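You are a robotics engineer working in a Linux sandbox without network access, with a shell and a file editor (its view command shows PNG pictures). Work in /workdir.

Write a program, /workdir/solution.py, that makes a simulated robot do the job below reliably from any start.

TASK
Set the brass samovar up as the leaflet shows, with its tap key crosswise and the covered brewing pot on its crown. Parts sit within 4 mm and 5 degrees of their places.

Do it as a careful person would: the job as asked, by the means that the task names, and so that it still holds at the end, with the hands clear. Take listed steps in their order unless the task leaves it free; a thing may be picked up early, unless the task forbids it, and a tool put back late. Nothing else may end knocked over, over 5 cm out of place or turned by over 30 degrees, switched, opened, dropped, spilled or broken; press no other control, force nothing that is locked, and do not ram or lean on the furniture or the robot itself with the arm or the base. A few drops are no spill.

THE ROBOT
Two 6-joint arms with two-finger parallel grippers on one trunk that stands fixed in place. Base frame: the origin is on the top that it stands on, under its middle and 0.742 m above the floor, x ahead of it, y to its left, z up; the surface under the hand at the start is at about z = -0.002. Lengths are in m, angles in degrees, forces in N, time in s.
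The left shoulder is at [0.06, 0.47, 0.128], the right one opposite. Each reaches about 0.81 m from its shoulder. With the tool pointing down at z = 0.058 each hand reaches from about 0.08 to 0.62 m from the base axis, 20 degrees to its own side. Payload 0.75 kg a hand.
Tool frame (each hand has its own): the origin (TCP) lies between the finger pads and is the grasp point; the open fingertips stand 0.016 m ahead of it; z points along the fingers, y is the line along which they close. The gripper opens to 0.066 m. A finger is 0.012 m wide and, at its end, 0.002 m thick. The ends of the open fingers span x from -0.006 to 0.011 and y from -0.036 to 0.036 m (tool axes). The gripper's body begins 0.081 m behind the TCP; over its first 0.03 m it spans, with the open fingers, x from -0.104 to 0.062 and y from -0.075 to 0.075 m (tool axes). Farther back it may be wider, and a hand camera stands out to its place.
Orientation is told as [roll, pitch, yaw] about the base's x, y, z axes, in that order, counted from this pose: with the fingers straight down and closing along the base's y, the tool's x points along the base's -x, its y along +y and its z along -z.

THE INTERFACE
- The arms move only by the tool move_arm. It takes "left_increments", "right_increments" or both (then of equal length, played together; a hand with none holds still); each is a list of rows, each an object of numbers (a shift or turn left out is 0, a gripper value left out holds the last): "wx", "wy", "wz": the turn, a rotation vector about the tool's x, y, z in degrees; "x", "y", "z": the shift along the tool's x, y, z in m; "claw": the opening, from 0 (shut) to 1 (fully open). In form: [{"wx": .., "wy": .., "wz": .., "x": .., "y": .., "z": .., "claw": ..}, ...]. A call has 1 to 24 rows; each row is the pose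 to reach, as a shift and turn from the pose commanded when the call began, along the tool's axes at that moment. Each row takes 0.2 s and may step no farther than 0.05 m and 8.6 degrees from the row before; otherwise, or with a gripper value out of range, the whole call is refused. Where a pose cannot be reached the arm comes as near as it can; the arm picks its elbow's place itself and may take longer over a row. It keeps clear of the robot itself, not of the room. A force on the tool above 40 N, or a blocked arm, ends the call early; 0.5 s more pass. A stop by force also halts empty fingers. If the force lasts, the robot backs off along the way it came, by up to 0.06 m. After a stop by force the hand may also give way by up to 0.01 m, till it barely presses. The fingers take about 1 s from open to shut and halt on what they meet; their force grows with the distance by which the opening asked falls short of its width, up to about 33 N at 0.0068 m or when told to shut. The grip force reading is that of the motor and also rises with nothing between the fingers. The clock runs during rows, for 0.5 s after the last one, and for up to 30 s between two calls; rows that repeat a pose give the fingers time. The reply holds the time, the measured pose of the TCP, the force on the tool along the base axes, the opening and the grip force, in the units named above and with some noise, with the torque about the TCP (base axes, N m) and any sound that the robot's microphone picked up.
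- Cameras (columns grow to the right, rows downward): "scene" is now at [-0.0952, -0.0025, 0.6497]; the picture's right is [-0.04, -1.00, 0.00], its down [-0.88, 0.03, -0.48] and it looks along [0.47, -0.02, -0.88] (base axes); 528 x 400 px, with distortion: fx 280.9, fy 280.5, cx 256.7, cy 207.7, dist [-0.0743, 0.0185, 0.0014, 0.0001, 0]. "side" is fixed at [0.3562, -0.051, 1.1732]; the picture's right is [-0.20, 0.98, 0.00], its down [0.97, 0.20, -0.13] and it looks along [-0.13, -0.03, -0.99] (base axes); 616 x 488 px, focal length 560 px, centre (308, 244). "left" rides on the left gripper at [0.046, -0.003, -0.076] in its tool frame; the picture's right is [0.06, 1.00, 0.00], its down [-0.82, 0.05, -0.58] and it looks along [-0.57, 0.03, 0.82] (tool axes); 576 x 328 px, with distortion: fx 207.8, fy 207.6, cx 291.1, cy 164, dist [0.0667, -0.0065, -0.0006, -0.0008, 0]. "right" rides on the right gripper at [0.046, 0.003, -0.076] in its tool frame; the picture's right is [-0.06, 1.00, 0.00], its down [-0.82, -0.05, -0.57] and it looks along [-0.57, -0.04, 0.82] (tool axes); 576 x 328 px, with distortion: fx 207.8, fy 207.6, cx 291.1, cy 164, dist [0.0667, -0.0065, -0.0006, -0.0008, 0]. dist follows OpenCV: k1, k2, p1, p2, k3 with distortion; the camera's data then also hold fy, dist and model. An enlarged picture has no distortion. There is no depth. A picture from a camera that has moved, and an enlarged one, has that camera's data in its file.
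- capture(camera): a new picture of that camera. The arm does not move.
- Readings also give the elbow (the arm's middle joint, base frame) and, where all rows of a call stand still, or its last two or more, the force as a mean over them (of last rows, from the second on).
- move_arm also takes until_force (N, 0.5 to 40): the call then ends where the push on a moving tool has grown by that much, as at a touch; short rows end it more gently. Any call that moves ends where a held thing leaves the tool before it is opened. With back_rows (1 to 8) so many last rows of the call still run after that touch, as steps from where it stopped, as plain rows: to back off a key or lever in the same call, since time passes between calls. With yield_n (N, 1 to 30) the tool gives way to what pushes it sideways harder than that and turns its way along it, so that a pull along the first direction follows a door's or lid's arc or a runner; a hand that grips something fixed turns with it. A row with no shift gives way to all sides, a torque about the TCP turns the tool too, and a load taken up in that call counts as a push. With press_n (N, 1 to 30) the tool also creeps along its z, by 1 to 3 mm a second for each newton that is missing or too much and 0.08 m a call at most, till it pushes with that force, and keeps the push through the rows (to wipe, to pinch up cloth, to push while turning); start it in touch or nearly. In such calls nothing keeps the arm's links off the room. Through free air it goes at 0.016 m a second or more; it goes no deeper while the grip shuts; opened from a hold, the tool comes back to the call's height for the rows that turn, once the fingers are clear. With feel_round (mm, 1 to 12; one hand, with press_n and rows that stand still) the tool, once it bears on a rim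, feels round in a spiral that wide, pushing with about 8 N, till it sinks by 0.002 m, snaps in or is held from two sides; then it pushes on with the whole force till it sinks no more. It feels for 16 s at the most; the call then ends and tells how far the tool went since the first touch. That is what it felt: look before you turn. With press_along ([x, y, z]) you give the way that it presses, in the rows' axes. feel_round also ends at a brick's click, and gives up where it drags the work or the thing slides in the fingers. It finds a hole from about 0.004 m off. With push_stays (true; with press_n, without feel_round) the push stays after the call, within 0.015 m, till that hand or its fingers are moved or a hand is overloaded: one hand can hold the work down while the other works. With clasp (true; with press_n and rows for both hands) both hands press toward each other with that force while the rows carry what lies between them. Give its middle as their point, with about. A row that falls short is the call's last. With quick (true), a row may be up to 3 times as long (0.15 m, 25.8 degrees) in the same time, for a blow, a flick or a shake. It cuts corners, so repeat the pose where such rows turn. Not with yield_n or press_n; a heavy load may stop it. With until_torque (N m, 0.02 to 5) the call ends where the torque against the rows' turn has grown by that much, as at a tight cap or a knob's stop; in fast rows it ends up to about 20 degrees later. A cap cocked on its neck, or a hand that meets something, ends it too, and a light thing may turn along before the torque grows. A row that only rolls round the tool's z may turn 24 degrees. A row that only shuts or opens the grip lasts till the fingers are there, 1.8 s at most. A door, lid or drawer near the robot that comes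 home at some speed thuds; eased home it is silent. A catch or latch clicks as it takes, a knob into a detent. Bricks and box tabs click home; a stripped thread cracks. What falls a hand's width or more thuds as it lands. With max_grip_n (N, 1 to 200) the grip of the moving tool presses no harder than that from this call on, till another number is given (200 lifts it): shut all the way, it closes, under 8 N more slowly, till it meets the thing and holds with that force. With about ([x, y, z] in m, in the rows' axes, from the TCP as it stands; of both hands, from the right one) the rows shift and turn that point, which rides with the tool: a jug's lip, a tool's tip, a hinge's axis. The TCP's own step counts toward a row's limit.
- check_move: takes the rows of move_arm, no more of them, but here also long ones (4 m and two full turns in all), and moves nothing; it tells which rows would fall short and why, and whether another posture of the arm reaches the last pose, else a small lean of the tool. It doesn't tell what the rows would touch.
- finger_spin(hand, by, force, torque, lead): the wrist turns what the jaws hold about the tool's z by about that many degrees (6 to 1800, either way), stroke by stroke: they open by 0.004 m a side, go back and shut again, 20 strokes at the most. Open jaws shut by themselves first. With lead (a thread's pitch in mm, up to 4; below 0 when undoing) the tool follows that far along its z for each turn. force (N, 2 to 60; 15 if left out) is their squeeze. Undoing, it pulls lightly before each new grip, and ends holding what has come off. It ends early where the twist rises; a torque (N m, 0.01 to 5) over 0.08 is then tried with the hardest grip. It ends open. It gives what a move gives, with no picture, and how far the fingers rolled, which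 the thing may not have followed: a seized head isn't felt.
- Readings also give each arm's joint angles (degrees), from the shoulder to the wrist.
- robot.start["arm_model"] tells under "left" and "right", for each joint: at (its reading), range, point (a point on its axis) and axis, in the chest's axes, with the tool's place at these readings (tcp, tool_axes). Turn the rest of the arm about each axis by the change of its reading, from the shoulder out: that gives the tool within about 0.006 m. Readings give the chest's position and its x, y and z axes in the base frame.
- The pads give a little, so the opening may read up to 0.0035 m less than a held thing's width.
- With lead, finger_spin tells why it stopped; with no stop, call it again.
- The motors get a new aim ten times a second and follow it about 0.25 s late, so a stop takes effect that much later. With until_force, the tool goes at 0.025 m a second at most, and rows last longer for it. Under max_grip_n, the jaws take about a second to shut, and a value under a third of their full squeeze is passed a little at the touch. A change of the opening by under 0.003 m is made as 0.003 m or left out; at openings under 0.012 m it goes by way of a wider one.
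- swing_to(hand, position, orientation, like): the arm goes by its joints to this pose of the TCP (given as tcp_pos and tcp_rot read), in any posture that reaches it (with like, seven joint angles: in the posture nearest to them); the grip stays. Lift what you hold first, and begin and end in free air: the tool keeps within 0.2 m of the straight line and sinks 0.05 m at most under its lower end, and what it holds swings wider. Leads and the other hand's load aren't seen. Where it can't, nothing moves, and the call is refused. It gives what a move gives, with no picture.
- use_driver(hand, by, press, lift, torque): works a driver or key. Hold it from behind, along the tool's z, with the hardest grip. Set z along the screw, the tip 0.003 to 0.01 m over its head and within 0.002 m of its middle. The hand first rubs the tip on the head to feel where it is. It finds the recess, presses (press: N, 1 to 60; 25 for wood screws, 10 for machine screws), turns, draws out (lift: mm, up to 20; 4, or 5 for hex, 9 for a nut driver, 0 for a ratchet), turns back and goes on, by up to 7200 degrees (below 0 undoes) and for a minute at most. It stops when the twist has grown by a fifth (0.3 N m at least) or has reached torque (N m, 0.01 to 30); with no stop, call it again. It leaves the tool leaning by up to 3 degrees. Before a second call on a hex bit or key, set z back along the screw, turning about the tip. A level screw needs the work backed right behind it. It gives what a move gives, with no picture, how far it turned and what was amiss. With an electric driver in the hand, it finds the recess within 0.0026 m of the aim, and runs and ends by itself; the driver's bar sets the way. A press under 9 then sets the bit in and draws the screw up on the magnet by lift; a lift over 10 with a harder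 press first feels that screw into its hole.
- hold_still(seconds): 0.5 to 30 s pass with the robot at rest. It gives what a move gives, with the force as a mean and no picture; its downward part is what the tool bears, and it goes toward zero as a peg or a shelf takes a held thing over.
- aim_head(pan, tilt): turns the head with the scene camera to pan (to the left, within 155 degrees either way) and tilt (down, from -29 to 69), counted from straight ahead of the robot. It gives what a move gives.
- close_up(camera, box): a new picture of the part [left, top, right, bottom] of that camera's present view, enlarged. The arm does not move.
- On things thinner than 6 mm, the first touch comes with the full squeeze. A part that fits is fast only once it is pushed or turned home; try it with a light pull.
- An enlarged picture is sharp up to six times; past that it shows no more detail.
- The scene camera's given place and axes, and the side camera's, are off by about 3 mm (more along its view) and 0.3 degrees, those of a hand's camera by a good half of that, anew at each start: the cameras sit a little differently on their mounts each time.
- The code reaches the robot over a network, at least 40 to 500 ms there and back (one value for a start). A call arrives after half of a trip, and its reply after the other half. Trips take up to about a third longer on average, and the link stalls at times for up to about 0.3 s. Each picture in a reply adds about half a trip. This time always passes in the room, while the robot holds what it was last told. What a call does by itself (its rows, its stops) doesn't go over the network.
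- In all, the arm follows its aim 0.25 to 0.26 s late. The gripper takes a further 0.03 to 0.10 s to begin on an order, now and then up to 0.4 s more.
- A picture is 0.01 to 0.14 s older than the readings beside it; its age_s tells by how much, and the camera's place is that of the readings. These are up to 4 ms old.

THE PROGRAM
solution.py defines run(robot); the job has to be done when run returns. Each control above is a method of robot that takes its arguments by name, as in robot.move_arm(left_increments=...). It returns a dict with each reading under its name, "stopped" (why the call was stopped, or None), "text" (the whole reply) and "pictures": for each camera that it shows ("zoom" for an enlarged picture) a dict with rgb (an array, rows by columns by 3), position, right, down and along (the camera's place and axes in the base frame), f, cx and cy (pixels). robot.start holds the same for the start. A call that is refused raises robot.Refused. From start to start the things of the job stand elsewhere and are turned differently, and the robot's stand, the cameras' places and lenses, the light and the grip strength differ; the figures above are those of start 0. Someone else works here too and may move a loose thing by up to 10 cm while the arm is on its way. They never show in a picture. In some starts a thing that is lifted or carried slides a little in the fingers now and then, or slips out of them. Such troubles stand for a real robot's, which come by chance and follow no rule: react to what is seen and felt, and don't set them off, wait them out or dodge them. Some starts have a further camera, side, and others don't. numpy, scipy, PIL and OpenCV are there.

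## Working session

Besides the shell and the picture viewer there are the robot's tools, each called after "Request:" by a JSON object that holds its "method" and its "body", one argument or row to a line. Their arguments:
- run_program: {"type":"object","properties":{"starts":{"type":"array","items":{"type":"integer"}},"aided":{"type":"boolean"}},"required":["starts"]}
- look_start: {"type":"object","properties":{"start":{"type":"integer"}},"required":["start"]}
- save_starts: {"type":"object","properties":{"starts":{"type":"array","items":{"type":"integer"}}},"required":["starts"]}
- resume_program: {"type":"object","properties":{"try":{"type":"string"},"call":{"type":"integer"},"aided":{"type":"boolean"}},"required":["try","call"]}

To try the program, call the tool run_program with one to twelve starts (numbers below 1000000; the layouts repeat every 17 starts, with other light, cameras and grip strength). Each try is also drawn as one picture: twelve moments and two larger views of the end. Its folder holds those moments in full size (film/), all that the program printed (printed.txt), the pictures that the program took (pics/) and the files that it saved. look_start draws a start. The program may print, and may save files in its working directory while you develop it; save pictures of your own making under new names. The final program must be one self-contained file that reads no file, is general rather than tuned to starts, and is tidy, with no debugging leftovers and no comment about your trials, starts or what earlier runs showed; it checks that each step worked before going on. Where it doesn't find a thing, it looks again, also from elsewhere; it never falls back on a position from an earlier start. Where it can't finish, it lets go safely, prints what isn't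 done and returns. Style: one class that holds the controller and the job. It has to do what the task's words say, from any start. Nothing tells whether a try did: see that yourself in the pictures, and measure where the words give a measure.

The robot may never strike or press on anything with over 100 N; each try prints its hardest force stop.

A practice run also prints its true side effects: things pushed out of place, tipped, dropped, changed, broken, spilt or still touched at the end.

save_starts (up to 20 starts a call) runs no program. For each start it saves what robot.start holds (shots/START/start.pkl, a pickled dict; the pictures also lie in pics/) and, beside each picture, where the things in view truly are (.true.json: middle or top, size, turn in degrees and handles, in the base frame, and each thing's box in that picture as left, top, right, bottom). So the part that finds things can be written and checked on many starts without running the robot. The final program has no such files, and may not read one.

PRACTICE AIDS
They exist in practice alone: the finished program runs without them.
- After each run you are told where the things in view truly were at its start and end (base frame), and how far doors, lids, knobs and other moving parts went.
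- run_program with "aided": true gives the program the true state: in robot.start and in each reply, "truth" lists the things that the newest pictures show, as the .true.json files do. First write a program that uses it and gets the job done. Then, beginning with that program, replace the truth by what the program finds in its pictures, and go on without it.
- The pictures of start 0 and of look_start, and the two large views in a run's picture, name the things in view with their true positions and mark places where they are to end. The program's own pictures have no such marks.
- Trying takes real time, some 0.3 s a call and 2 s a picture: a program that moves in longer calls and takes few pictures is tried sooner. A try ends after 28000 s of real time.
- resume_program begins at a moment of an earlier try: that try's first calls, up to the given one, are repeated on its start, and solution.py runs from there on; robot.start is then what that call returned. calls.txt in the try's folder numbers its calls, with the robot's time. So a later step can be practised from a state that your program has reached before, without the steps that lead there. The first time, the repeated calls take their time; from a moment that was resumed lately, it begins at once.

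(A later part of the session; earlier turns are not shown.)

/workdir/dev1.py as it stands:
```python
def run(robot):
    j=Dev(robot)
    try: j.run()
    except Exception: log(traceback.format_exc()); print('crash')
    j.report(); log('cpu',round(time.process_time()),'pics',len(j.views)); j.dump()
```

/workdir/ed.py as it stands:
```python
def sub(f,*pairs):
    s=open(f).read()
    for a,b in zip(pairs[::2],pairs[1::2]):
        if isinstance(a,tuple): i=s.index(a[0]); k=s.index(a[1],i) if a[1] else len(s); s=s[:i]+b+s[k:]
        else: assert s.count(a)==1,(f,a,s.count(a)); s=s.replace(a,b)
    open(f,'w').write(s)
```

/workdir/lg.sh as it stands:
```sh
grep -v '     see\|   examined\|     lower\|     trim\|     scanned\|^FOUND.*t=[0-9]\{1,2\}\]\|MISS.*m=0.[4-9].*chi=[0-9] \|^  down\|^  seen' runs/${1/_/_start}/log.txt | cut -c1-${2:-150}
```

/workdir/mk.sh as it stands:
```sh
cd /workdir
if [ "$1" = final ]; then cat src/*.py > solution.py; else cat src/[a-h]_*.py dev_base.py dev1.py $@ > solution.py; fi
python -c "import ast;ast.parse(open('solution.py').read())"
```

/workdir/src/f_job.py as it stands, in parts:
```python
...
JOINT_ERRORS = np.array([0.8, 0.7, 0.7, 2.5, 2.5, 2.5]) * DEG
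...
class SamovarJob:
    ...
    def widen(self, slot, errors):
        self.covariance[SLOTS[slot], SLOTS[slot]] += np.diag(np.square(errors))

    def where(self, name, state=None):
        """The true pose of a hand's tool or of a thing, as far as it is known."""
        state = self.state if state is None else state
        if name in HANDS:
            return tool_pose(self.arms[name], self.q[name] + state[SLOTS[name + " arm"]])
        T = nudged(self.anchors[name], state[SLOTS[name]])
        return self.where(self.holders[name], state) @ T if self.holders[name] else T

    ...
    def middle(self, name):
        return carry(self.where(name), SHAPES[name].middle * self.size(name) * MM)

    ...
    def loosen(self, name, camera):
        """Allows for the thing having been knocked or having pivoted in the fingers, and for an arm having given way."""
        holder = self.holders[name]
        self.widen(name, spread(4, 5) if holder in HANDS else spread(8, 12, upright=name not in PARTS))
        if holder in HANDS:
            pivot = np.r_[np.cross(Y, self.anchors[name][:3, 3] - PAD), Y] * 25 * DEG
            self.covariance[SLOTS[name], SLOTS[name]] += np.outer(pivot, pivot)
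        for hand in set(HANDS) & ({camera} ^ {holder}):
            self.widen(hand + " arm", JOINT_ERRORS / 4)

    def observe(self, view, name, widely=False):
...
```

Request:
{"method": "run_program", "body": {
  "starts": [34,35,36,37,38,39]
}}

```text
start 34: the program ran to its end; ended at 579 s after 336 calls; force stops 0; side effects: none; picture: runs/020_start34/film.png
truly, at the start (base frame, m): brass charcoal samovar middle [0.213, 0.026, 0.117], turned -92.0 degrees; brass tap key middle [0.203, 0.272, 0.038], turned -163.0 degrees; samovar ring lid middle [0.369, 0.289, 0.027], turned 109.0 degrees; samovar crown middle [0.068, -0.247, 0.024], turned 35.0 degrees; small brewing pot middle [0.246, -0.332, 0.041], turned 136.0 degrees; brewing pot cover middle [0.337, -0.159, 0.014], turned 65.0 degrees; samovar lid board middle [0.292, 0.306, 0.015], turned -120.0 degrees; samovar leaflet middle [0.479, -0.339, 0.13], turned -97.0 degrees; teapot board middle [0.217, -0.281, 0.002], turned -114.0 degrees
truly, at the end (base frame, m): brass charcoal samovar middle [0.213, 0.026, 0.117], turned -92.0 degrees; brass tap key middle [0.121, 0.029, 0.1], turned -94.0 degrees; samovar ring lid middle [0.235, 0.025, 0.2], turned 89.0 degrees; samovar crown middle [0.236, 0.026, 0.24], turned -72.0 degrees; small brewing pot middle [0.236, 0.025, 0.289], turned -90.0 degrees; brewing pot cover middle [0.234, 0.026, 0.333], turned 141.0 degrees; samovar leaflet middle [0.479, -0.339, 0.13], turned -97.0 degrees; samovar lid board middle [0.292, 0.306, 0.015], turned -120.0 degrees; teapot board middle [0.217, -0.281, 0.002], turned -114.0 degrees
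Setback: the cover is no longer where it was.
The samovar is set up.

start 35: the program ran to its end; ended at 668 s after 332 calls; force stops 0; side effects: none; picture: runs/020_start35/film.png
truly, at the start (base frame, m): brass charcoal samovar middle [0.311, 0.08, 0.101], turned -91.0 degrees; brass tap key middle [0.167, 0.134, 0.021], turned 147.0 degrees; samovar ring lid middle [0.346, 0.284, 0.02], turned -164.0 degrees; samovar crown middle [0.393, -0.107, 0.02], turned 112.0 degrees; small brewing pot middle [0.411, -0.292, 0.034], turned -9.0 degrees; brewing pot cover middle [0.246, -0.327, 0.014], turned 97.0 degrees; teapot board middle [0.335, -0.219, -0.002], turned -87.0 degrees; samovar lid board middle [0.298, 0.358, 0.009], turned -72.0 degrees; samovar leaflet middle [0.598, -0.165, 0.126], turned -87.0 degrees
truly, at the end (base frame, m): brass charcoal samovar middle [0.311, 0.08, 0.101], turned -91.0 degrees; brass tap key middle [0.23, 0.081, 0.086], turned 89.0 degrees; samovar ring lid middle [0.332, 0.079, 0.175], turned -91.0 degrees; samovar crown middle [0.332, 0.08, 0.211], turned 46.0 degrees; small brewing pot middle [0.333, 0.078, 0.255], turned -91.0 degrees; brewing pot cover middle [0.332, 0.079, 0.294], turned -134.0 degrees; samovar lid board middle [0.298, 0.358, 0.009], turned -73.0 degrees; teapot board middle [0.335, -0.219, -0.002], turned -87.0 degrees
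The samovar is set up.

start 36: the program ran to its end; ended at 563 s after 340 calls; force stops 0; side effects: none; picture: runs/020_start36/film.png
truly, at the start (base frame, m): brass charcoal samovar middle [0.336, -0.067, 0.106], turned -105.0 degrees; brass tap key middle [0.271, 0.216, 0.03], turned -74.0 degrees; samovar ring lid middle [0.407, 0.296, 0.019], turned -177.0 degrees; samovar crown middle [0.162, -0.092, 0.012], turned 176.0 degrees; small brewing pot middle [0.259, -0.415, 0.034], turned 75.0 degrees; brewing pot cover middle [0.266, -0.259, 0.015], turned -131.0 degrees; teapot board middle [0.236, -0.322, -0.005], turned -111.0 degrees; samovar leaflet middle [0.507, -0.442, 0.124], turned -97.0 degrees; samovar lid board middle [0.366, 0.23, 0.008], turned -124.0 degrees
truly, at the end (base frame, m): brass charcoal samovar middle [0.336, -0.067, 0.106], turned -105.0 degrees; brass tap key middle [0.251, -0.044, 0.089], turned -105.0 degrees; samovar ring lid middle [0.358, -0.071, 0.185], turned -105.0 degrees; samovar crown middle [0.358, -0.073, 0.224], turned -97.0 degrees; small brewing pot middle [0.356, -0.074, 0.271], turned -104.0 degrees; brewing pot cover middle [0.355, -0.072, 0.313], turned 157.0 degrees; teapot board middle [0.236, -0.322, -0.005], turned -111.0 degrees; samovar leaflet middle [0.507, -0.442, 0.124], turned -97.0 degrees; samovar lid board middle [0.367, 0.23, 0.008], turned -124.0 degrees
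Setback: the cover is no longer where it was.
The samovar is set up.

start 37: the program ran to its end; ended at 603 s after 371 calls; force stops 0; side effects: none; picture: runs/020_start37/film.png
truly, at the start (base frame, m): brass charcoal samovar middle [0.328, 0.148, 0.102], turned -86.0 degrees; brass tap key middle [0.157, 0.255, 0.02], turned 50.0 degrees; samovar ring lid middle [0.403, 0.523, 0.017], turned 119.0 degrees; samovar crown middle [0.183, 0.049, 0.012], turned 144.0 degrees; small brewing pot middle [0.377, -0.083, 0.033], turned -128.0 degrees; brewing pot cover middle [0.308, -0.301, 0.007], turned -96.0 degrees; samovar lid board middle [0.318, 0.46, 0.008], turned -102.0 degrees
truly, at the end (base frame, m): brass charcoal samovar middle [0.328, 0.147, 0.102], turned -86.0 degrees; brass tap key middle [0.244, 0.141, 0.086], turned -86.0 degrees; samovar ring lid middle [0.35, 0.15, 0.178], turned -86.0 degrees; samovar crown middle [0.349, 0.149, 0.214], turned -50.0 degrees; small brewing pot middle [0.349, 0.149, 0.26], turned -86.0 degrees; brewing pot cover middle [0.348, 0.15, 0.3], turned 164.0 degrees; samovar lid board middle [0.318, 0.46, 0.008], turned -102.0 degrees
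The samovar is set up.

start 38: the program ran to its end; ended at 770 s after 391 calls; force stops 0; side effects: none; picture: runs/020_start38/film.png
truly, at the start (base frame, m): brass charcoal samovar middle [0.329, -0.065, 0.101], turned -53.0 degrees; brass tap key middle [0.196, 0.235, 0.028], turned -119.0 degrees; samovar ring lid middle [0.401, 0.195, 0.014], turned -7.0 degrees; samovar crown middle [0.149, -0.248, 0.011], turned -121.0 degrees; small brewing pot middle [0.346, -0.491, 0.023], turned -158.0 degrees; brewing pot cover middle [0.354, -0.325, 0.015], turned 29.0 degrees; teapot board middle [0.408, -0.308, -0.004], turned -73.0 degrees; samovar leaflet middle [0.651, -0.277, 0.124], turned -79.0 degrees; samovar lid board middle [0.256, 0.248, 0.007], turned -81.0 degrees
truly, at the end (base frame, m): brass charcoal samovar middle [0.329, -0.065, 0.101], turned -53.0 degrees; brass tap key middle [0.261, -0.116, 0.085], turned 128.0 degrees; samovar ring lid middle [0.347, -0.052, 0.177], turned -53.0 degrees; samovar crown middle [0.345, -0.052, 0.214], turned 36.0 degrees; small brewing pot middle [0.345, -0.053, 0.259], turned -53.0 degrees; brewing pot cover middle [0.344, -0.053, 0.299], turned -105.0 degrees; samovar lid board middle [0.256, 0.248, 0.007], turned -81.0 degrees; teapot board middle [0.408, -0.308, -0.004], turned -73.0 degrees
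The samovar is set up.

start 39: the program ran to its end; ended at 566 s after 331 calls; force stops 0; side effects: none; picture: runs/020_start39/film.png
truly, at the start (base frame, m): brass charcoal samovar middle [0.358, -0.007, 0.101], turned -87.0 degrees; brass tap key middle [0.222, 0.085, 0.023], turned -152.0 degrees; samovar ring lid middle [0.15, 0.269, 0.014], turned -40.0 degrees; samovar crown middle [0.182, -0.174, 0.016], turned -147.0 degrees; small brewing pot middle [0.424, -0.372, 0.035], turned 70.0 degrees; brewing pot cover middle [0.263, -0.41, 0.015], turned -80.0 degrees; teapot board middle [0.344, -0.295, 0.001], turned -83.0 degrees; samovar lid board middle [0.368, 0.3, 0.012], turned -107.0 degrees; samovar leaflet middle [0.618, -0.329, 0.129], turned -93.0 degrees
truly, at the end (base frame, m): brass charcoal samovar middle [0.358, -0.007, 0.101], turned -87.0 degrees; brass tap key middle [0.278, -0.011, 0.086], turned -88.0 degrees; samovar ring lid middle [0.379, -0.005, 0.174], turned 94.0 degrees; samovar crown middle [0.378, -0.007, 0.209], turned 95.0 degrees; small brewing pot middle [0.378, -0.008, 0.253], turned -87.0 degrees; brewing pot cover middle [0.377, -0.007, 0.291], turned 40.0 degrees; teapot board middle [0.344, -0.295, 0.001], turned -83.0 degrees; samovar lid board middle [0.368, 0.3, 0.012], turned -107.0 degrees
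The samovar is set up.
```

```bash
cd /workdir && for r in 34 35 36 37 38 39; do echo == $r; sh lg.sh 020_$r 130 | grep -v 'entry\|gripped\|MISS'; done
```

```text
== 34
PLAN key [40 t=9] cost=4.8 left heading=0 tilt=10 spot=None turn=0
  released key [78 t=202] [ 0.1  0.1 -0.   0.3 -0.3 -0.9] size=1.055
PLAN lid [92 t=216] cost=5.2 left heading=345 tilt=-30 spot=None turn=180
  released lid [137 t=282] [-1.1 -0.6 -0.4 -0.1  0.3  0.6] size=1.056
PLAN crown [151 t=293] cost=8.1 right heading=180 tilt=50 spot=None turn=0
  released crown [191 t=353] [ 0.3  0.3 -0.8 -0.1  0.1  0. ] size=1.055
PLAN pot [205 t=360] cost=3.8 right heading=0 tilt=-50 spot=None turn=0
MOVED [232 t=408] pot right 0.8249478936195374 0.8383502960205078 [ 0.1  0.2 -4.  -0.2  0.1  2.1]
  released pot [243 t=423] [ 0.2  0.2  0.4 -0.2  0.1  1.7] size=1.056
PLAN cover [257 t=434] cost=6.8 right heading=345 tilt=-40 spot=None turn=330
## Setback: the cover is no longer where it was.
FOUND cover [279 t=467] at [368.4 -82.1  13.3] yaw=-0 tilt=0 size=1.056 
PLAN cover [280 t=467] cost=7.8 left heading=60 tilt=-40 spot=None turn=165
  released cover [323 t=561] [-0.7  0.5 -0.   0.1 -0.1 -0.5] size=1.056
## The samovar is set up.
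final key 0.9mm 1.6deg [ 0.7 -0.2  0.4  0.  -0.3 -1.6]
final lid 1.3mm 0.5deg [   0.7   -1.    -0.5    0.    -0.2 -179.6]
final crown 0.7mm 0.1deg [-0.4  0.4 -0.4 -0.1  0.  -0.1]
final pot 0.5mm 1.8deg [-0.5  0.1 -0.2 -0.1 -0.   1.8]
final cover 1.2mm 0.2deg [ -0.8  -0.9  -0.1   0.2  -0.1 164.5]
cpu 291 pics 218
== 35
PLAN key [46 t=14] cost=5.4 left heading=90 tilt=20 spot=None turn=0
  released key [87 t=247] [ 0.8  0.6  0.1  0.5 -0.5  0.5] size=0.946
PLAN lid [102 t=262] cost=4.7 left heading=0 tilt=-20 spot=None turn=180
  released lid [150 t=348] [-0.9 -0.1  0.   0.  -0.  -0.6] size=0.946
PLAN crown [165 t=362] cost=4.7 right heading=90 tilt=50 spot=None turn=30
  released crown [211 t=451] [-0.2 -0.3  0.1 -0.6 -0.  -0.4] size=0.944
PLAN pot [227 t=465] cost=4.0 right heading=105 tilt=70 spot=None turn=0
  released pot [270 t=558] [ 0.2 -0.2 -0.6  0.2  0.2  0. ] size=0.945
PLAN cover [284 t=573] cost=7.1 right heading=75 tilt=-70 spot=None turn=225
  released cover [318 t=644] [-0.4 -0.3  0.1  0.  -0.4  0.4] size=0.945
## The samovar is set up.
final key 0.5mm 0.4deg [-0.3  0.4 -0.   0.3  0.2  0.3]
final lid 0.4mm 0.2deg [  0.2  -0.4  -0.   -0.1   0.1 179.8]
final crown 0.2mm 0.4deg [-0.2 -0.   0.1 -0.2 -0.4 29.7]
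final pot 0.4mm 0.4deg [-0.   0.4  0.1 -0.3  0.1 -0.1]
final cover 0.4mm 0.2deg [   0.3   -0.1    0.2    0.1    0.2 -134.6]
cpu 280 pics 208
== 36
PLAN key [43 t=10] cost=5.2 left heading=90 tilt=-20 spot=None turn=180
  released key [84 t=206] [-0.7 -0.1  0.7 -0.5  0.1  0.5] size=1.015
PLAN lid [98 t=219] cost=5.4 left heading=225 tilt=40 spot=None turn=180
  released lid [139 t=276] [ 0.3  1.5  0.5 -0.1 -0.3  0.3] size=1.015
PLAN crown [153 t=285] cost=6.5 right heading=30 tilt=30 spot=None turn=195
  released crown [192 t=348] [ 0.4 -0.2  0.2 -0.   0.1 -0.5] size=1.014
PLAN pot [206 t=356] cost=3.4 right heading=315 tilt=-30 spot=None turn=0
  released pot [241 t=412] [-0.6 -0.3  0.3 -0.2 -0.1  0.5] size=1.013
PLAN cover [255 t=422] cost=6.6 right heading=30 tilt=-30 spot=None turn=330
MOVED [265 t=441] cover left 0.07840820401906967 0.8366925716400146 [-59.7 -26.8   3.9  -0.2   0.2  16.1]
## Setback: the cover is no longer where it was.
MOVED [269 t=451] samovar left 0.3578731119632721 0.6827503442764282 [32.4 14.2 -3.7  0.7 -1.2  2.5]
FOUND cover [284 t=462] at [ 205.9 -294.6   16.2] yaw=133 tilt=0 size=1.013 
PLAN cover [285 t=462] cost=6.7 right heading=195 tilt=-30 spot=None turn=165
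  released cover [327 t=546] [-1.6  0.5  0.1  0.4  0.1  0.4] size=1.013
## The samovar is set up.
final key 0.6mm 0.3deg [   0.    -0.5   -0.3    0.4    0.3 -180. ]
final lid 1.4mm 0.3deg [  -1.4   -0.2    0.1   -0.1   -0.1 -179.7]
final crown 0.4mm 0.1deg [   0.1    0.3    0.2    0.1   -0.  -165.5]
final pot 0.9mm 0.8deg [ 0.3 -0.7  0.5  0.4 -0.1  0.7]
final cover 2.5mm 0.1deg [ -0.   -2.4   0.3   0.1  -0.2 165.3]
cpu 290 pics 226
== 37
PLAN key [43 t=8] cost=5.2 left heading=0 tilt=10 spot=None turn=0
  released key [84 t=212] [ 0.6  1.1 -1.2  1.4 -0.7 -0.5] size=0.963
PLAN lid [98 t=223] cost=4.4 left heading=165 tilt=-10 spot=None turn=0
  released lid [143 t=286] [ 0.9  0.1  0.6 -0.1  0.2  0.4] size=0.964
PLAN crown [157 t=296] cost=5.0 left heading=255 tilt=-10 spot=None turn=255
  released crown [199 t=370] [-0.5  0.5 -0.2 -0.3  0.4  0.3] size=0.964
PLAN pot [214 t=380] cost=4.3 left heading=285 tilt=-40 spot=None turn=0
  released pot [254 t=440] [-0.2  0.9  0.8 -0.1  0.2  0. ] size=0.966
PLAN cover [269 t=449] cost=14.6 right heading=75 tilt=-10 spot=[ 280.  -180.     1.9] turn=315
  released cover [298 t=496] [-1.  -0.3 -1.   0.1 -0.1  0.2] size=0.966
PLAN cover [312 t=504] cost=7.1 left heading=180 tilt=-40 spot=None turn=345
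  released cover [358 t=586] [-1.   0.7  0.2 -0.   0.2  1.2] size=0.968
## The samovar is set up.
final key 0.4mm 0.7deg [-0.2 -0.2 -0.3 -0.   0.7 -0.3]
final lid 1.0mm 0.3deg [-0.2  0.9  0.4 -0.1  0.   0.3]
final crown 0.7mm 0.5deg [  -0.3   -0.6    0.2    0.1   -0.6 -104.7]
final pot 1.3mm 0.2deg [-1.3 -0.   0.3  0.2  0.   0.1]
final cover 1.8mm 0.2deg [ -1.5  -1.    0.2   0.    0.2 -13.9]
cpu 287 pics 234
== 38
PLAN key [53 t=8] cost=13.4 right heading=0 tilt=50 spot=None turn=90
  released key [94 t=255] [-0.6 -0.3 -1.1 -1.4  1.3 -0.6] size=0.971
PLAN key [111 t=270] cost=6.3 right heading=0 tilt=10 spot=None turn=0
  released key [150 t=354] [-1.6  1.6  3.2 -0.5 -0.7 -0.5] size=0.972
PLAN lid [164 t=369] cost=6.1 left heading=30 tilt=-40 spot=None turn=180
  released lid [209 t=452] [ 1.3 -0.   0.  -0.2  0.1  0.4] size=0.972
PLAN crown [223 t=467] cost=5.2 right heading=315 tilt=40 spot=None turn=210
  released crown [265 t=554] [-0.3  1.5  0.4  0.1 -0.1 -0.1] size=0.972
PLAN pot [279 t=563] cost=3.9 right heading=75 tilt=60 spot=None turn=0
  released pot [319 t=647] [ 0.5  0.1  1.2 -0.1 -0.3 -0. ] size=0.973
PLAN cover [333 t=661] cost=7.0 right heading=30 tilt=-30 spot=None turn=285
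  released cover [378 t=748] [-1.1 -0.5 -0.1 -0.  -0.  -0.1] size=0.973
## The samovar is set up.
final key 0.3mm 0.7deg [-0.  -0.3  0.1  0.1  0.1  0.6]
final lid 1.4mm 0.3deg [   0.8    1.1    0.     0.1   -0.1 -179.7]
final crown 1.2mm 0.2deg [  -1.1    0.5    0.2   -0.2    0.2 -150.1]
final pot 0.7mm 0.2deg [-0.6 -0.2  0.1 -0.  -0.2 -0.1]
final cover 1.5mm 0.2deg [ -0.8  -1.3   0.1   0.1  -0.1 -75.1]
cpu 308 pics 251
== 39
PLAN key [48 t=10] cost=5.2 left heading=270 tilt=20 spot=None turn=180
  released key [87 t=222] [-0.3 -0.7 -0.2 -0.5  0.2 -0.7] size=0.925
PLAN lid [101 t=236] cost=6.3 left heading=180 tilt=-40 spot=None turn=0
  released lid [152 t=309] [ 0.7  0.9  0.2  0.2 -0.   0.7] size=0.927
PLAN crown [166 t=321] cost=4.8 right heading=165 tilt=40 spot=None turn=330
  released crown [208 t=387] [-0.2 -0.8  0.1 -0.   0.1  0.4] size=0.928
PLAN pot [223 t=396] cost=4.5 right heading=15 tilt=-50 spot=None turn=0
  released pot [263 t=460] [ 0.6 -1.   0.2  0.   0.1 -0.2] size=0.929
PLAN cover [278 t=472] cost=7.7 right heading=225 tilt=70 spot=None turn=240
  released cover [318 t=549] [-0.6 -0.6 -0.1  0.2 -0.6  0.2] size=0.929
## The samovar is set up.
final key 0.6mm 0.4deg [  0.5   0.1  -0.2  -0.1  -0.3 179.7]
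final lid 1.2mm 0.8deg [-0.9  0.8 -0.1  0.  -0.   0.8]
final crown 0.7mm 1.0deg [  0.6  -0.2  -0.1   0.9  -0.5 -29.5]
final pot 1.1mm 0.2deg [ 1.1  0.2 -0.   0.  -0.1 -0.2]
final cover 1.3mm 0.5deg [   1.2   -0.6   -0.     0.3    0.5 -119.8]
cpu 270 pics 206
```

View /workdir/runs/020_start34/film.png

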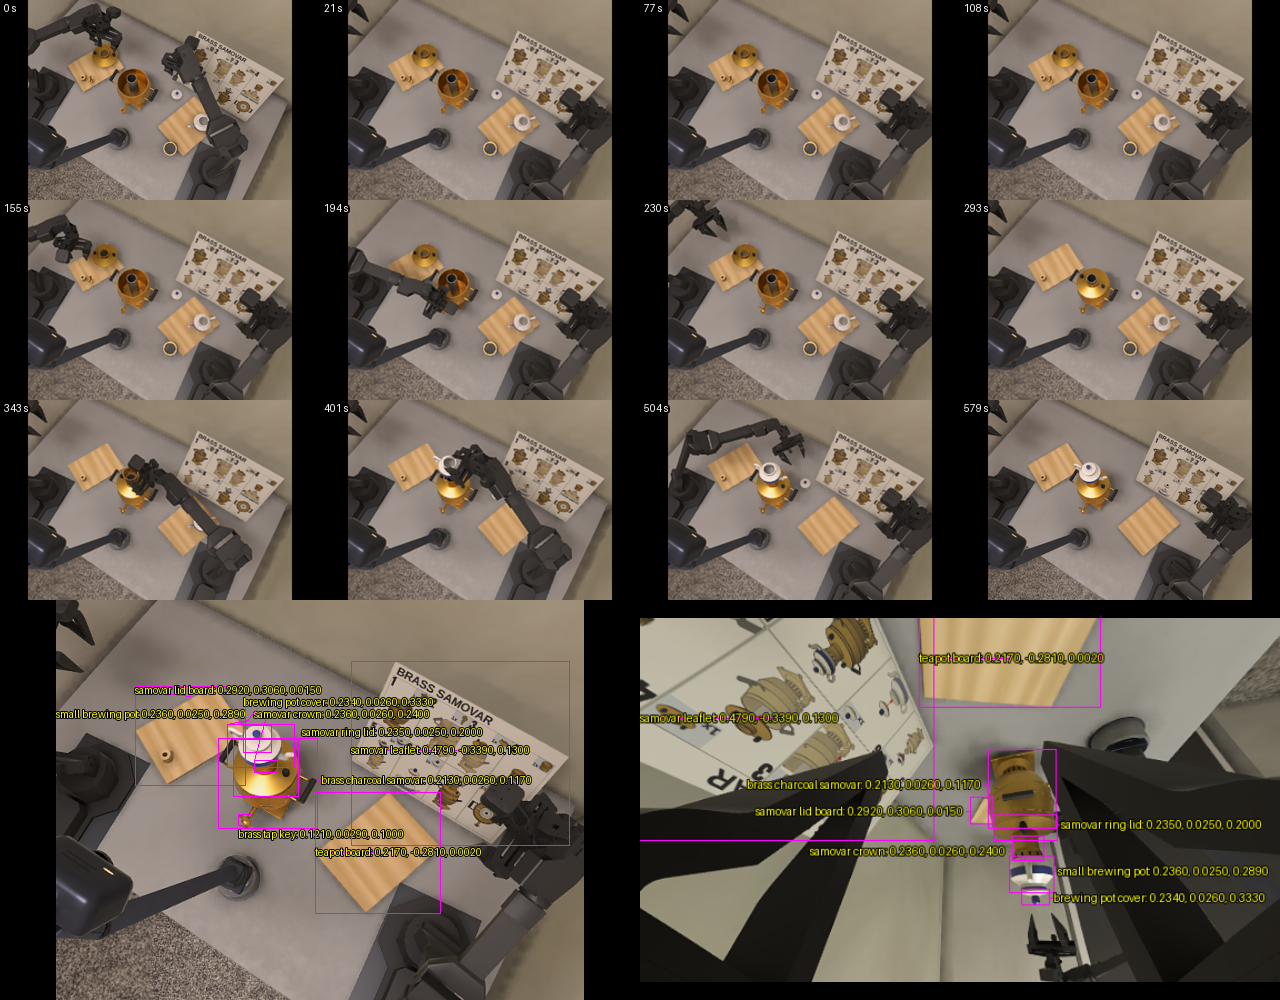

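```bash
cd /workdir && cat > e1.py <<'EOF'
from ed import sub
sub('src/f_job.py',
'''        """Allows for the thing having been knocked or having pivoted in the fingers, and for an arm having given way."""
''','''        """Allows for the thing having been knocked or having pivoted in the fingers, and for a near arm's giving way."""
''',
'''            self.widen(hand + " arm", JOINT_ERRORS / 4)
''','''            if np.linalg.norm(self.where(hand)[:3, 3] - self.middle(name)) < 0.25:
                self.widen(hand + " arm", JOINT_ERRORS / 4)
''')
EOF
python e1.py; sh mk.sh
```

```text
(no output)
```

Request:
{"method": "run_program", "body": {
  "starts": [210,211,212,213,214,215]
}}

```text
start 210: the program ran to its end; ended at 803 s after 515 calls; force stops 0; side effects: none; picture: runs/021_start210/film.png
truly, at the start (base frame, m): brass charcoal samovar middle [0.281, -0.009, 0.108], turned -78.0 degrees; brass tap key middle [0.359, 0.139, 0.004], turned 32.0 degrees; samovar ring lid middle [0.381, 0.293, 0.023], turned -71.0 degrees; samovar crown middle [0.145, -0.2, 0.022], turned 113.0 degrees; small brewing pot middle [0.296, -0.257, 0.038], turned -3.0 degrees; brewing pot cover middle [0.231, -0.382, 0.02], turned -63.0 degrees; samovar lid board middle [0.267, 0.248, 0.013], turned -77.0 degrees; teapot board middle [0.26, -0.288, 0.001], turned -77.0 degrees; samovar leaflet middle [0.553, -0.356, 0.129], turned -86.0 degrees
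truly, at the end (base frame, m): brass charcoal samovar middle [0.276, -0.08, 0.108], turned -77.0 degrees; brass tap key middle [0.193, -0.099, 0.092], turned 103.0 degrees; samovar ring lid middle [0.298, -0.074, 0.186], turned -77.0 degrees; samovar crown middle [0.297, -0.076, 0.223], turned 104.0 degrees; small brewing pot middle [0.298, -0.076, 0.27], turned -76.0 degrees; brewing pot cover middle [0.299, -0.075, 0.31], turned 109.0 degrees; teapot board middle [0.26, -0.289, 0.001], turned -77.0 degrees; samovar lid board middle [0.267, 0.248, 0.013], turned -77.0 degrees; samovar leaflet middle [0.553, -0.356, 0.129], turned -86.0 degrees
Setback: the right arm was stopped (stopped in row 7 (right hand): the held thing left the tool; the commanded pose is now the measured one).
The samovar is set up.

start 211: the program ran to its end; ended at 723 s after 461 calls; force stops 0; side effects: none; picture: runs/021_start211/film.png
truly, at the start (base frame, m): brass charcoal samovar middle [0.254, 0.002, 0.101], turned -81.0 degrees; brass tap key middle [0.061, 0.134, 0.022], turned -135.0 degrees; samovar ring lid middle [0.376, 0.277, 0.019], turned 115.0 degrees; samovar crown middle [0.19, -0.211, 0.023], turned 21.0 degrees; small brewing pot middle [0.317, -0.261, 0.034], turned -114.0 degrees; brewing pot cover middle [-0.019, -0.137, 0.009], turned -164.0 degrees; samovar leaflet middle [0.493, -0.317, 0.127], turned -93.0 degrees; teapot board middle [0.258, -0.294, -0.001], turned -87.0 degrees; samovar lid board middle [0.278, 0.272, 0.01], turned -120.0 degrees
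truly, at the end (base frame, m): brass charcoal samovar middle [0.155, 0.014, 0.101], turned -81.0 degrees; brass tap key middle [0.074, 0.002, 0.086], turned 98.0 degrees; samovar ring lid middle [0.175, 0.018, 0.176], turned 99.0 degrees; samovar crown middle [0.175, 0.017, 0.211], turned -37.0 degrees; small brewing pot middle [0.175, 0.016, 0.256], turned -82.0 degrees; brewing pot cover middle [0.175, 0.017, 0.295], turned -178.0 degrees; teapot board middle [0.258, -0.294, -0.001], turned -87.0 degrees; samovar lid board middle [0.278, 0.272, 0.01], turned -120.0 degrees; samovar leaflet middle [0.493, -0.317, 0.127], turned -93.0 degrees
Setback: the key does not go down to its seat.
Setback: the key does not go down to its seat.
Setback: the left arm was stopped (stopped in row 6 (left hand): the held thing left the tool; the commanded pose is now the measured one).
Setback: the left arm was stopped (stopped in row 1 (left hand): the held thing left the tool; the commanded pose is now the measured one).
The samovar is set up.

start 212: the program ran to its end; ended at 580 s after 322 calls; force stops 0; side effects: none; picture: runs/021_start212/film.png
truly, at the start (base frame, m): brass charcoal samovar middle [0.305, -0.046, 0.107], turned -110.0 degrees; brass tap key middle [0.129, 0.173, 0.027], turned 173.0 degrees; samovar ring lid middle [0.362, 0.251, 0.026], turned -12.0 degrees; samovar crown middle [0.098, -0.13, 0.02], turned 65.0 degrees; small brewing pot middle [0.336, -0.437, 0.036], turned -92.0 degrees; brewing pot cover middle [0.383, -0.273, 0.023], turned 32.0 degrees; teapot board middle [0.286, -0.332, 0.004], turned -87.0 degrees; samovar leaflet middle [0.544, -0.344, 0.133], turned -95.0 degrees; samovar lid board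 middle [0.317, 0.304, 0.016], turned -83.0 degrees
truly, at the end (base frame, m): brass charcoal samovar middle [0.324, 0.01, 0.107], turned -110.0 degrees; brass tap key middle [0.248, 0.038, 0.092], turned 71.0 degrees; samovar ring lid middle [0.345, 0.003, 0.182], turned 70.0 degrees; samovar crown middle [0.343, 0.004, 0.217], turned 30.0 degrees; small brewing pot middle [0.344, 0.003, 0.262], turned -110.0 degrees; brewing pot cover middle [0.345, 0.003, 0.301], turned 117.0 degrees; teapot board middle [0.286, -0.332, 0.004], turned -87.0 degrees; samovar lid board middle [0.317, 0.304, 0.016], turned -83.0 degrees; samovar leaflet middle [0.544, -0.344, 0.133], turned -95.0 degrees
The samovar is set up.

start 213: the program ran to its end; ended at 571 s after 326 calls; force stops 0; side effects: none; picture: runs/021_start213/film.png
truly, at the start (base frame, m): brass charcoal samovar middle [0.224, 0.024, 0.102], turned -92.0 degrees; brass tap key middle [0.397, 0.12, 0.023], turned 141.0 degrees; samovar ring lid middle [0.355, 0.362, 0.022], turned -131.0 degrees; samovar crown middle [0.197, -0.381, 0.024], turned -85.0 degrees; small brewing pot middle [0.166, -0.236, 0.036], turned 78.0 degrees; brewing pot cover middle [0.371, -0.201, 0.01], turned -45.0 degrees; samovar lid board middle [0.297, 0.35, 0.011], turned -112.0 degrees; teapot board middle [0.247, -0.292, 0.0], turned -66.0 degrees; samovar leaflet middle [0.538, -0.285, 0.129], turned -87.0 degrees
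truly, at the end (base frame, m): brass charcoal samovar middle [0.224, 0.024, 0.102], turned -92.0 degrees; brass tap key middle [0.144, 0.026, 0.087], turned -91.0 degrees; samovar ring lid middle [0.245, 0.022, 0.175], turned -92.0 degrees; samovar crown middle [0.245, 0.023, 0.21], turned 110.0 degrees; small brewing pot middle [0.244, 0.022, 0.254], turned -91.0 degrees; brewing pot cover middle [0.244, 0.022, 0.292], turned -80.0 degrees; samovar lid board middle [0.297, 0.35, 0.011], turned -112.0 degrees; teapot board middle [0.247, -0.292, 0.0], turned -66.0 degrees; samovar leaflet middle [0.538, -0.285, 0.129], turned -87.0 degrees
The samovar is set up.

start 214: the program ran to its end; ended at 531 s after 314 calls; force stops 0; side effects: none; picture: runs/021_start214/film.png
truly, at the start (base frame, m): brass charcoal samovar middle [0.312, -0.025, 0.112], turned -88.0 degrees; brass tap key middle [0.171, 0.349, 0.028], turned 133.0 degrees; samovar ring lid middle [0.433, 0.292, 0.026], turned -58.0 degrees; samovar crown middle [0.175, -0.248, 0.029], turned 118.0 degrees; small brewing pot middle [0.347, -0.314, 0.041], turned 101.0 degrees; brewing pot cover middle [0.175, -0.361, 0.023], turned 94.0 degrees; teapot board middle [0.264, -0.284, 0.003], turned -100.0 degrees; samovar leaflet middle [0.539, -0.272, 0.131], turned -96.0 degrees; samovar lid board middle [0.365, 0.317, 0.015], turned -93.0 degrees
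truly, at the end (base frame, m): brass charcoal samovar middle [0.312, -0.025, 0.112], turned -88.0 degrees; brass tap key middle [0.225, -0.027, 0.096], turned -89.0 degrees; samovar ring lid middle [0.333, -0.024, 0.191], turned -89.0 degrees; samovar crown middle [0.333, -0.024, 0.229], turned -87.0 degrees; small brewing pot middle [0.334, -0.025, 0.276], turned -88.0 degrees; brewing pot cover middle [0.335, -0.025, 0.317], turned -115.0 degrees; teapot board middle [0.264, -0.284, 0.003], turned -100.0 degrees; samovar lid board middle [0.365, 0.317, 0.015], turned -93.0 degrees; samovar leaflet middle [0.539, -0.272, 0.131], turned -96.0 degrees
The samovar is set up.

start 215: the program ran to its end; ended at 568 s after 356 calls; force stops 0; side effects: none; picture: runs/021_start215/film.png
truly, at the start (base frame, m): brass charcoal samovar middle [0.346, -0.102, 0.115], turned -106.0 degrees; brass tap key middle [0.246, 0.135, 0.025], turned 81.0 degrees; samovar ring lid middle [0.532, 0.11, 0.021], turned 166.0 degrees; samovar crown middle [0.029, -0.173, 0.017], turned -61.0 degrees; small brewing pot middle [0.367, -0.382, 0.039], turned 172.0 degrees; brewing pot cover middle [0.139, -0.278, 0.01], turned 99.0 degrees; teapot board middle [0.309, -0.41, -0.001], turned -94.0 degrees; samovar leaflet middle [0.569, -0.42, 0.127], turned -97.0 degrees; samovar lid board middle [0.406, 0.192, 0.012], turned -105.0 degrees
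truly, at the end (base frame, m): brass charcoal samovar middle [0.346, -0.102, 0.115], turned -106.0 degrees; brass tap key middle [0.257, -0.078, 0.098], turned 74.0 degrees; samovar ring lid middle [0.367, -0.108, 0.199], turned 74.0 degrees; samovar crown middle [0.367, -0.107, 0.239], turned 15.0 degrees; small brewing pot middle [0.368, -0.108, 0.289], turned -106.0 degrees; brewing pot cover middle [0.369, -0.108, 0.333], turned -141.0 degrees; teapot board middle [0.309, -0.41, -0.001], turned -94.0 degrees; samovar leaflet middle [0.569, -0.42, 0.127], turned -97.0 degrees
Setback: the crown is no longer where it was.
The samovar is set up.
```

Request:
{"method": "run_program", "body": {
  "starts": [216,217,218,219,220,221]
}}

```text
start 216: the program ran to its end; ended at 778 s after 431 calls; force stops 0; side effects: none; picture: runs/022_start216/film.png
truly, at the start (base frame, m): brass charcoal samovar middle [0.27, 0.139, 0.108], turned -85.0 degrees; brass tap key middle [0.245, 0.309, 0.033], turned -16.0 degrees; samovar ring lid middle [0.472, 0.319, 0.019], turned -93.0 degrees; samovar crown middle [0.297, -0.091, 0.021], turned -105.0 degrees; small brewing pot middle [0.246, -0.248, 0.038], turned 1.0 degrees; brewing pot cover middle [0.429, -0.023, 0.01], turned -140.0 degrees; teapot board middle [0.343, -0.203, 0.0], turned -93.0 degrees; samovar lid board middle [0.329, 0.395, 0.012], turned -85.0 degrees; samovar leaflet middle [0.607, -0.131, 0.128], turned -89.0 degrees
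truly, at the end (base frame, m): brass charcoal samovar middle [0.27, 0.139, 0.108], turned -85.0 degrees; brass tap key middle [0.184, 0.131, 0.092], turned 95.0 degrees; samovar ring lid middle [0.292, 0.14, 0.187], turned -85.0 degrees; samovar crown middle [0.292, 0.142, 0.225], turned 133.0 degrees; small brewing pot middle [0.291, 0.141, 0.272], turned -85.0 degrees; brewing pot cover middle [0.29, 0.141, 0.313], turned -135.0 degrees; samovar lid board middle [0.329, 0.395, 0.012], turned -85.0 degrees; teapot board middle [0.343, -0.203, 0.0], turned -93.0 degrees
Setback: the left arm was stopped (stopped in row 3 (left hand): the held thing left the tool; the commanded pose is now the measured one).
The samovar is set up.

start 217: the program ran to its end; ended at 512 s after 325 calls; force stops 0; side effects: none; picture: runs/022_start217/film.png
truly, at the start (base frame, m): brass charcoal samovar middle [0.315, 0.036, 0.104], turned -85.0 degrees; brass tap key middle [0.266, 0.204, 0.025], turned -122.0 degrees; samovar ring lid middle [0.401, 0.381, 0.023], turned 50.0 degrees; samovar crown middle [0.082, -0.177, 0.017], turned -36.0 degrees; small brewing pot middle [0.435, -0.374, 0.033], turned 122.0 degrees; brewing pot cover middle [0.297, -0.121, 0.012], turned 158.0 degrees; samovar lid board middle [0.328, 0.352, 0.013], turned -78.0 degrees; teapot board middle [0.367, -0.275, 0.002], turned -81.0 degrees; samovar leaflet middle [0.624, -0.214, 0.13], turned -88.0 degrees
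truly, at the end (base frame, m): brass charcoal samovar middle [0.315, 0.036, 0.104], turned -85.0 degrees; brass tap key middle [0.235, 0.03, 0.089], turned -85.0 degrees; samovar ring lid middle [0.335, 0.038, 0.178], turned 95.0 degrees; samovar crown middle [0.335, 0.038, 0.213], turned 163.0 degrees; small brewing pot middle [0.334, 0.037, 0.257], turned -85.0 degrees; brewing pot cover middle [0.334, 0.037, 0.296], turned 106.0 degrees; samovar lid board middle [0.328, 0.352, 0.013], turned -78.0 degrees; teapot board middle [0.367, -0.275, 0.002], turned -81.0 degrees
The samovar is set up.

start 218: the program ran to its end; ended at 519 s after 330 calls; force stops 0; side effects: none; picture: runs/022_start218/film.png
truly, at the start (base frame, m): brass charcoal samovar middle [0.331, 0.032, 0.108], turned -99.0 degrees; brass tap key middle [0.214, 0.33, 0.026], turned 66.0 degrees; samovar ring lid middle [0.471, 0.29, 0.025], turned 179.0 degrees; samovar crown middle [0.309, -0.42, 0.027], turned 38.0 degrees; small brewing pot middle [0.396, -0.256, 0.039], turned 176.0 degrees; brewing pot cover middle [0.318, -0.142, 0.012], turned 96.0 degrees; samovar lid board middle [0.401, 0.3, 0.014], turned -101.0 degrees; teapot board middle [0.341, -0.325, 0.002], turned -79.0 degrees; samovar leaflet middle [0.59, -0.332, 0.131], turned -92.0 degrees
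truly, at the end (base frame, m): brass charcoal samovar middle [0.331, 0.033, 0.108], turned -99.0 degrees; brass tap key middle [0.248, 0.047, 0.092], turned -98.0 degrees; samovar ring lid middle [0.351, 0.03, 0.184], turned -100.0 degrees; samovar crown middle [0.351, 0.029, 0.22], turned -166.0 degrees; small brewing pot middle [0.35, 0.027, 0.266], turned -100.0 degrees; brewing pot cover middle [0.35, 0.029, 0.305], turned 36.0 degrees; teapot board middle [0.341, -0.325, 0.002], turned -79.0 degrees; samovar lid board middle [0.401, 0.3, 0.014], turned -101.0 degrees; samovar leaflet middle [0.59, -0.332, 0.131], turned -92.0 degrees
The samovar is set up.

start 219: the program ran to its end; ended at 578 s after 372 calls; force stops 0; side effects: none; picture: runs/022_start219/film.png
truly, at the start (base frame, m): brass charcoal samovar middle [0.282, 0.123, 0.103], turned -104.0 degrees; brass tap key middle [0.353, 0.483, 0.03], turned -36.0 degrees; samovar ring lid middle [0.356, 0.34, 0.02], turned -12.0 degrees; samovar crown middle [0.191, -0.172, 0.022], turned -62.0 degrees; small brewing pot middle [0.384, -0.205, 0.034], turned -174.0 degrees; brewing pot cover middle [0.373, -0.078, 0.017], turned 116.0 degrees; teapot board middle [0.314, -0.17, -0.002], turned -72.0 degrees; samovar lid board middle [0.319, 0.422, 0.01], turned -103.0 degrees; samovar leaflet middle [0.571, -0.177, 0.127], turned -89.0 degrees
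truly, at the end (base frame, m): brass charcoal samovar middle [0.282, 0.124, 0.103], turned -105.0 degrees; brass tap key middle [0.202, 0.144, 0.087], turned 76.0 degrees; samovar ring lid middle [0.302, 0.117, 0.178], turned 75.0 degrees; samovar crown middle [0.302, 0.119, 0.214], turned -90.0 degrees; small brewing pot middle [0.3, 0.118, 0.259], turned -104.0 degrees; brewing pot cover middle [0.302, 0.119, 0.299], turned 119.0 degrees; samovar lid board middle [0.319, 0.421, 0.01], turned -103.0 degrees; teapot board middle [0.314, -0.17, -0.002], turned -72.0 degrees
Setback: the key does not go down to its seat.
The samovar is set up.

start 220: the program ran to its end; ended at 597 s after 331 calls; force stops 0; side effects: none; picture: runs/022_start220/film.png
truly, at the start (base frame, m): brass charcoal samovar middle [0.334, 0.009, 0.099], turned -114.0 degrees; brass tap key middle [0.25, 0.252, 0.021], turned -109.0 degrees; samovar ring lid middle [0.472, 0.23, 0.019], turned -107.0 degrees; samovar crown middle [0.193, -0.162, 0.022], turned 3.0 degrees; small brewing pot middle [0.329, -0.263, 0.033], turned 163.0 degrees; brewing pot cover middle [0.163, 0.017, 0.008], turned 70.0 degrees; teapot board middle [0.257, -0.269, -0.002], turned -108.0 degrees; samovar leaflet middle [0.543, -0.276, 0.126], turned -95.0 degrees; samovar lid board middle [0.422, 0.284, 0.009], turned -92.0 degrees
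truly, at the end (base frame, m): brass charcoal samovar middle [0.334, 0.009, 0.099], turned -114.0 degrees; brass tap key middle [0.26, 0.041, 0.084], turned 66.0 degrees; samovar ring lid middle [0.353, 0.002, 0.173], turned -114.0 degrees; samovar crown middle [0.352, 0.001, 0.208], turned -34.0 degrees; small brewing pot middle [0.351, 0.002, 0.252], turned -113.0 degrees; brewing pot cover middle [0.35, 0.002, 0.29], turned 47.0 degrees; teapot board middle [0.257, -0.269, -0.002], turned -108.0 degrees; samovar lid board middle [0.422, 0.284, 0.009], turned -92.0 degrees; samovar leaflet middle [0.543, -0.276, 0.126], turned -95.0 degrees
The samovar is set up.

start 221: the program ran to its end; ended at 632 s after 333 calls; force stops 0; side effects: none; picture: runs/022_start221/film.png
truly, at the start (base frame, m): brass charcoal samovar middle [0.213, 0.026, 0.117], turned -92.0 degrees; brass tap key middle [0.203, 0.272, 0.038], turned -163.0 degrees; samovar ring lid middle [0.369, 0.289, 0.027], turned 109.0 degrees; samovar crown middle [0.068, -0.247, 0.024], turned 35.0 degrees; small brewing pot middle [0.246, -0.332, 0.041], turned 136.0 degrees; brewing pot cover middle [0.337, -0.159, 0.014], turned 65.0 degrees; teapot board middle [0.217, -0.281, 0.002], turned -114.0 degrees; samovar lid board middle [0.292, 0.306, 0.015], turned -120.0 degrees; samovar leaflet middle [0.479, -0.339, 0.13], turned -97.0 degrees
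truly, at the end (base frame, m): brass charcoal samovar middle [0.221, -0.06, 0.117], turned -93.0 degrees; brass tap key middle [0.131, -0.056, 0.1], turned -93.0 degrees; samovar ring lid middle [0.245, -0.061, 0.2], turned -92.0 degrees; samovar crown middle [0.245, -0.062, 0.24], turned 178.0 degrees; small brewing pot middle [0.245, -0.063, 0.289], turned -92.0 degrees; brewing pot cover middle [0.246, -0.062, 0.333], turned 72.0 degrees; samovar leaflet middle [0.479, -0.339, 0.13], turned -97.0 degrees; samovar lid board middle [0.292, 0.306, 0.015], turned -120.0 degrees; teapot board middle [0.217, -0.281, 0.002], turned -114.0 degrees
The samovar is set up.
```

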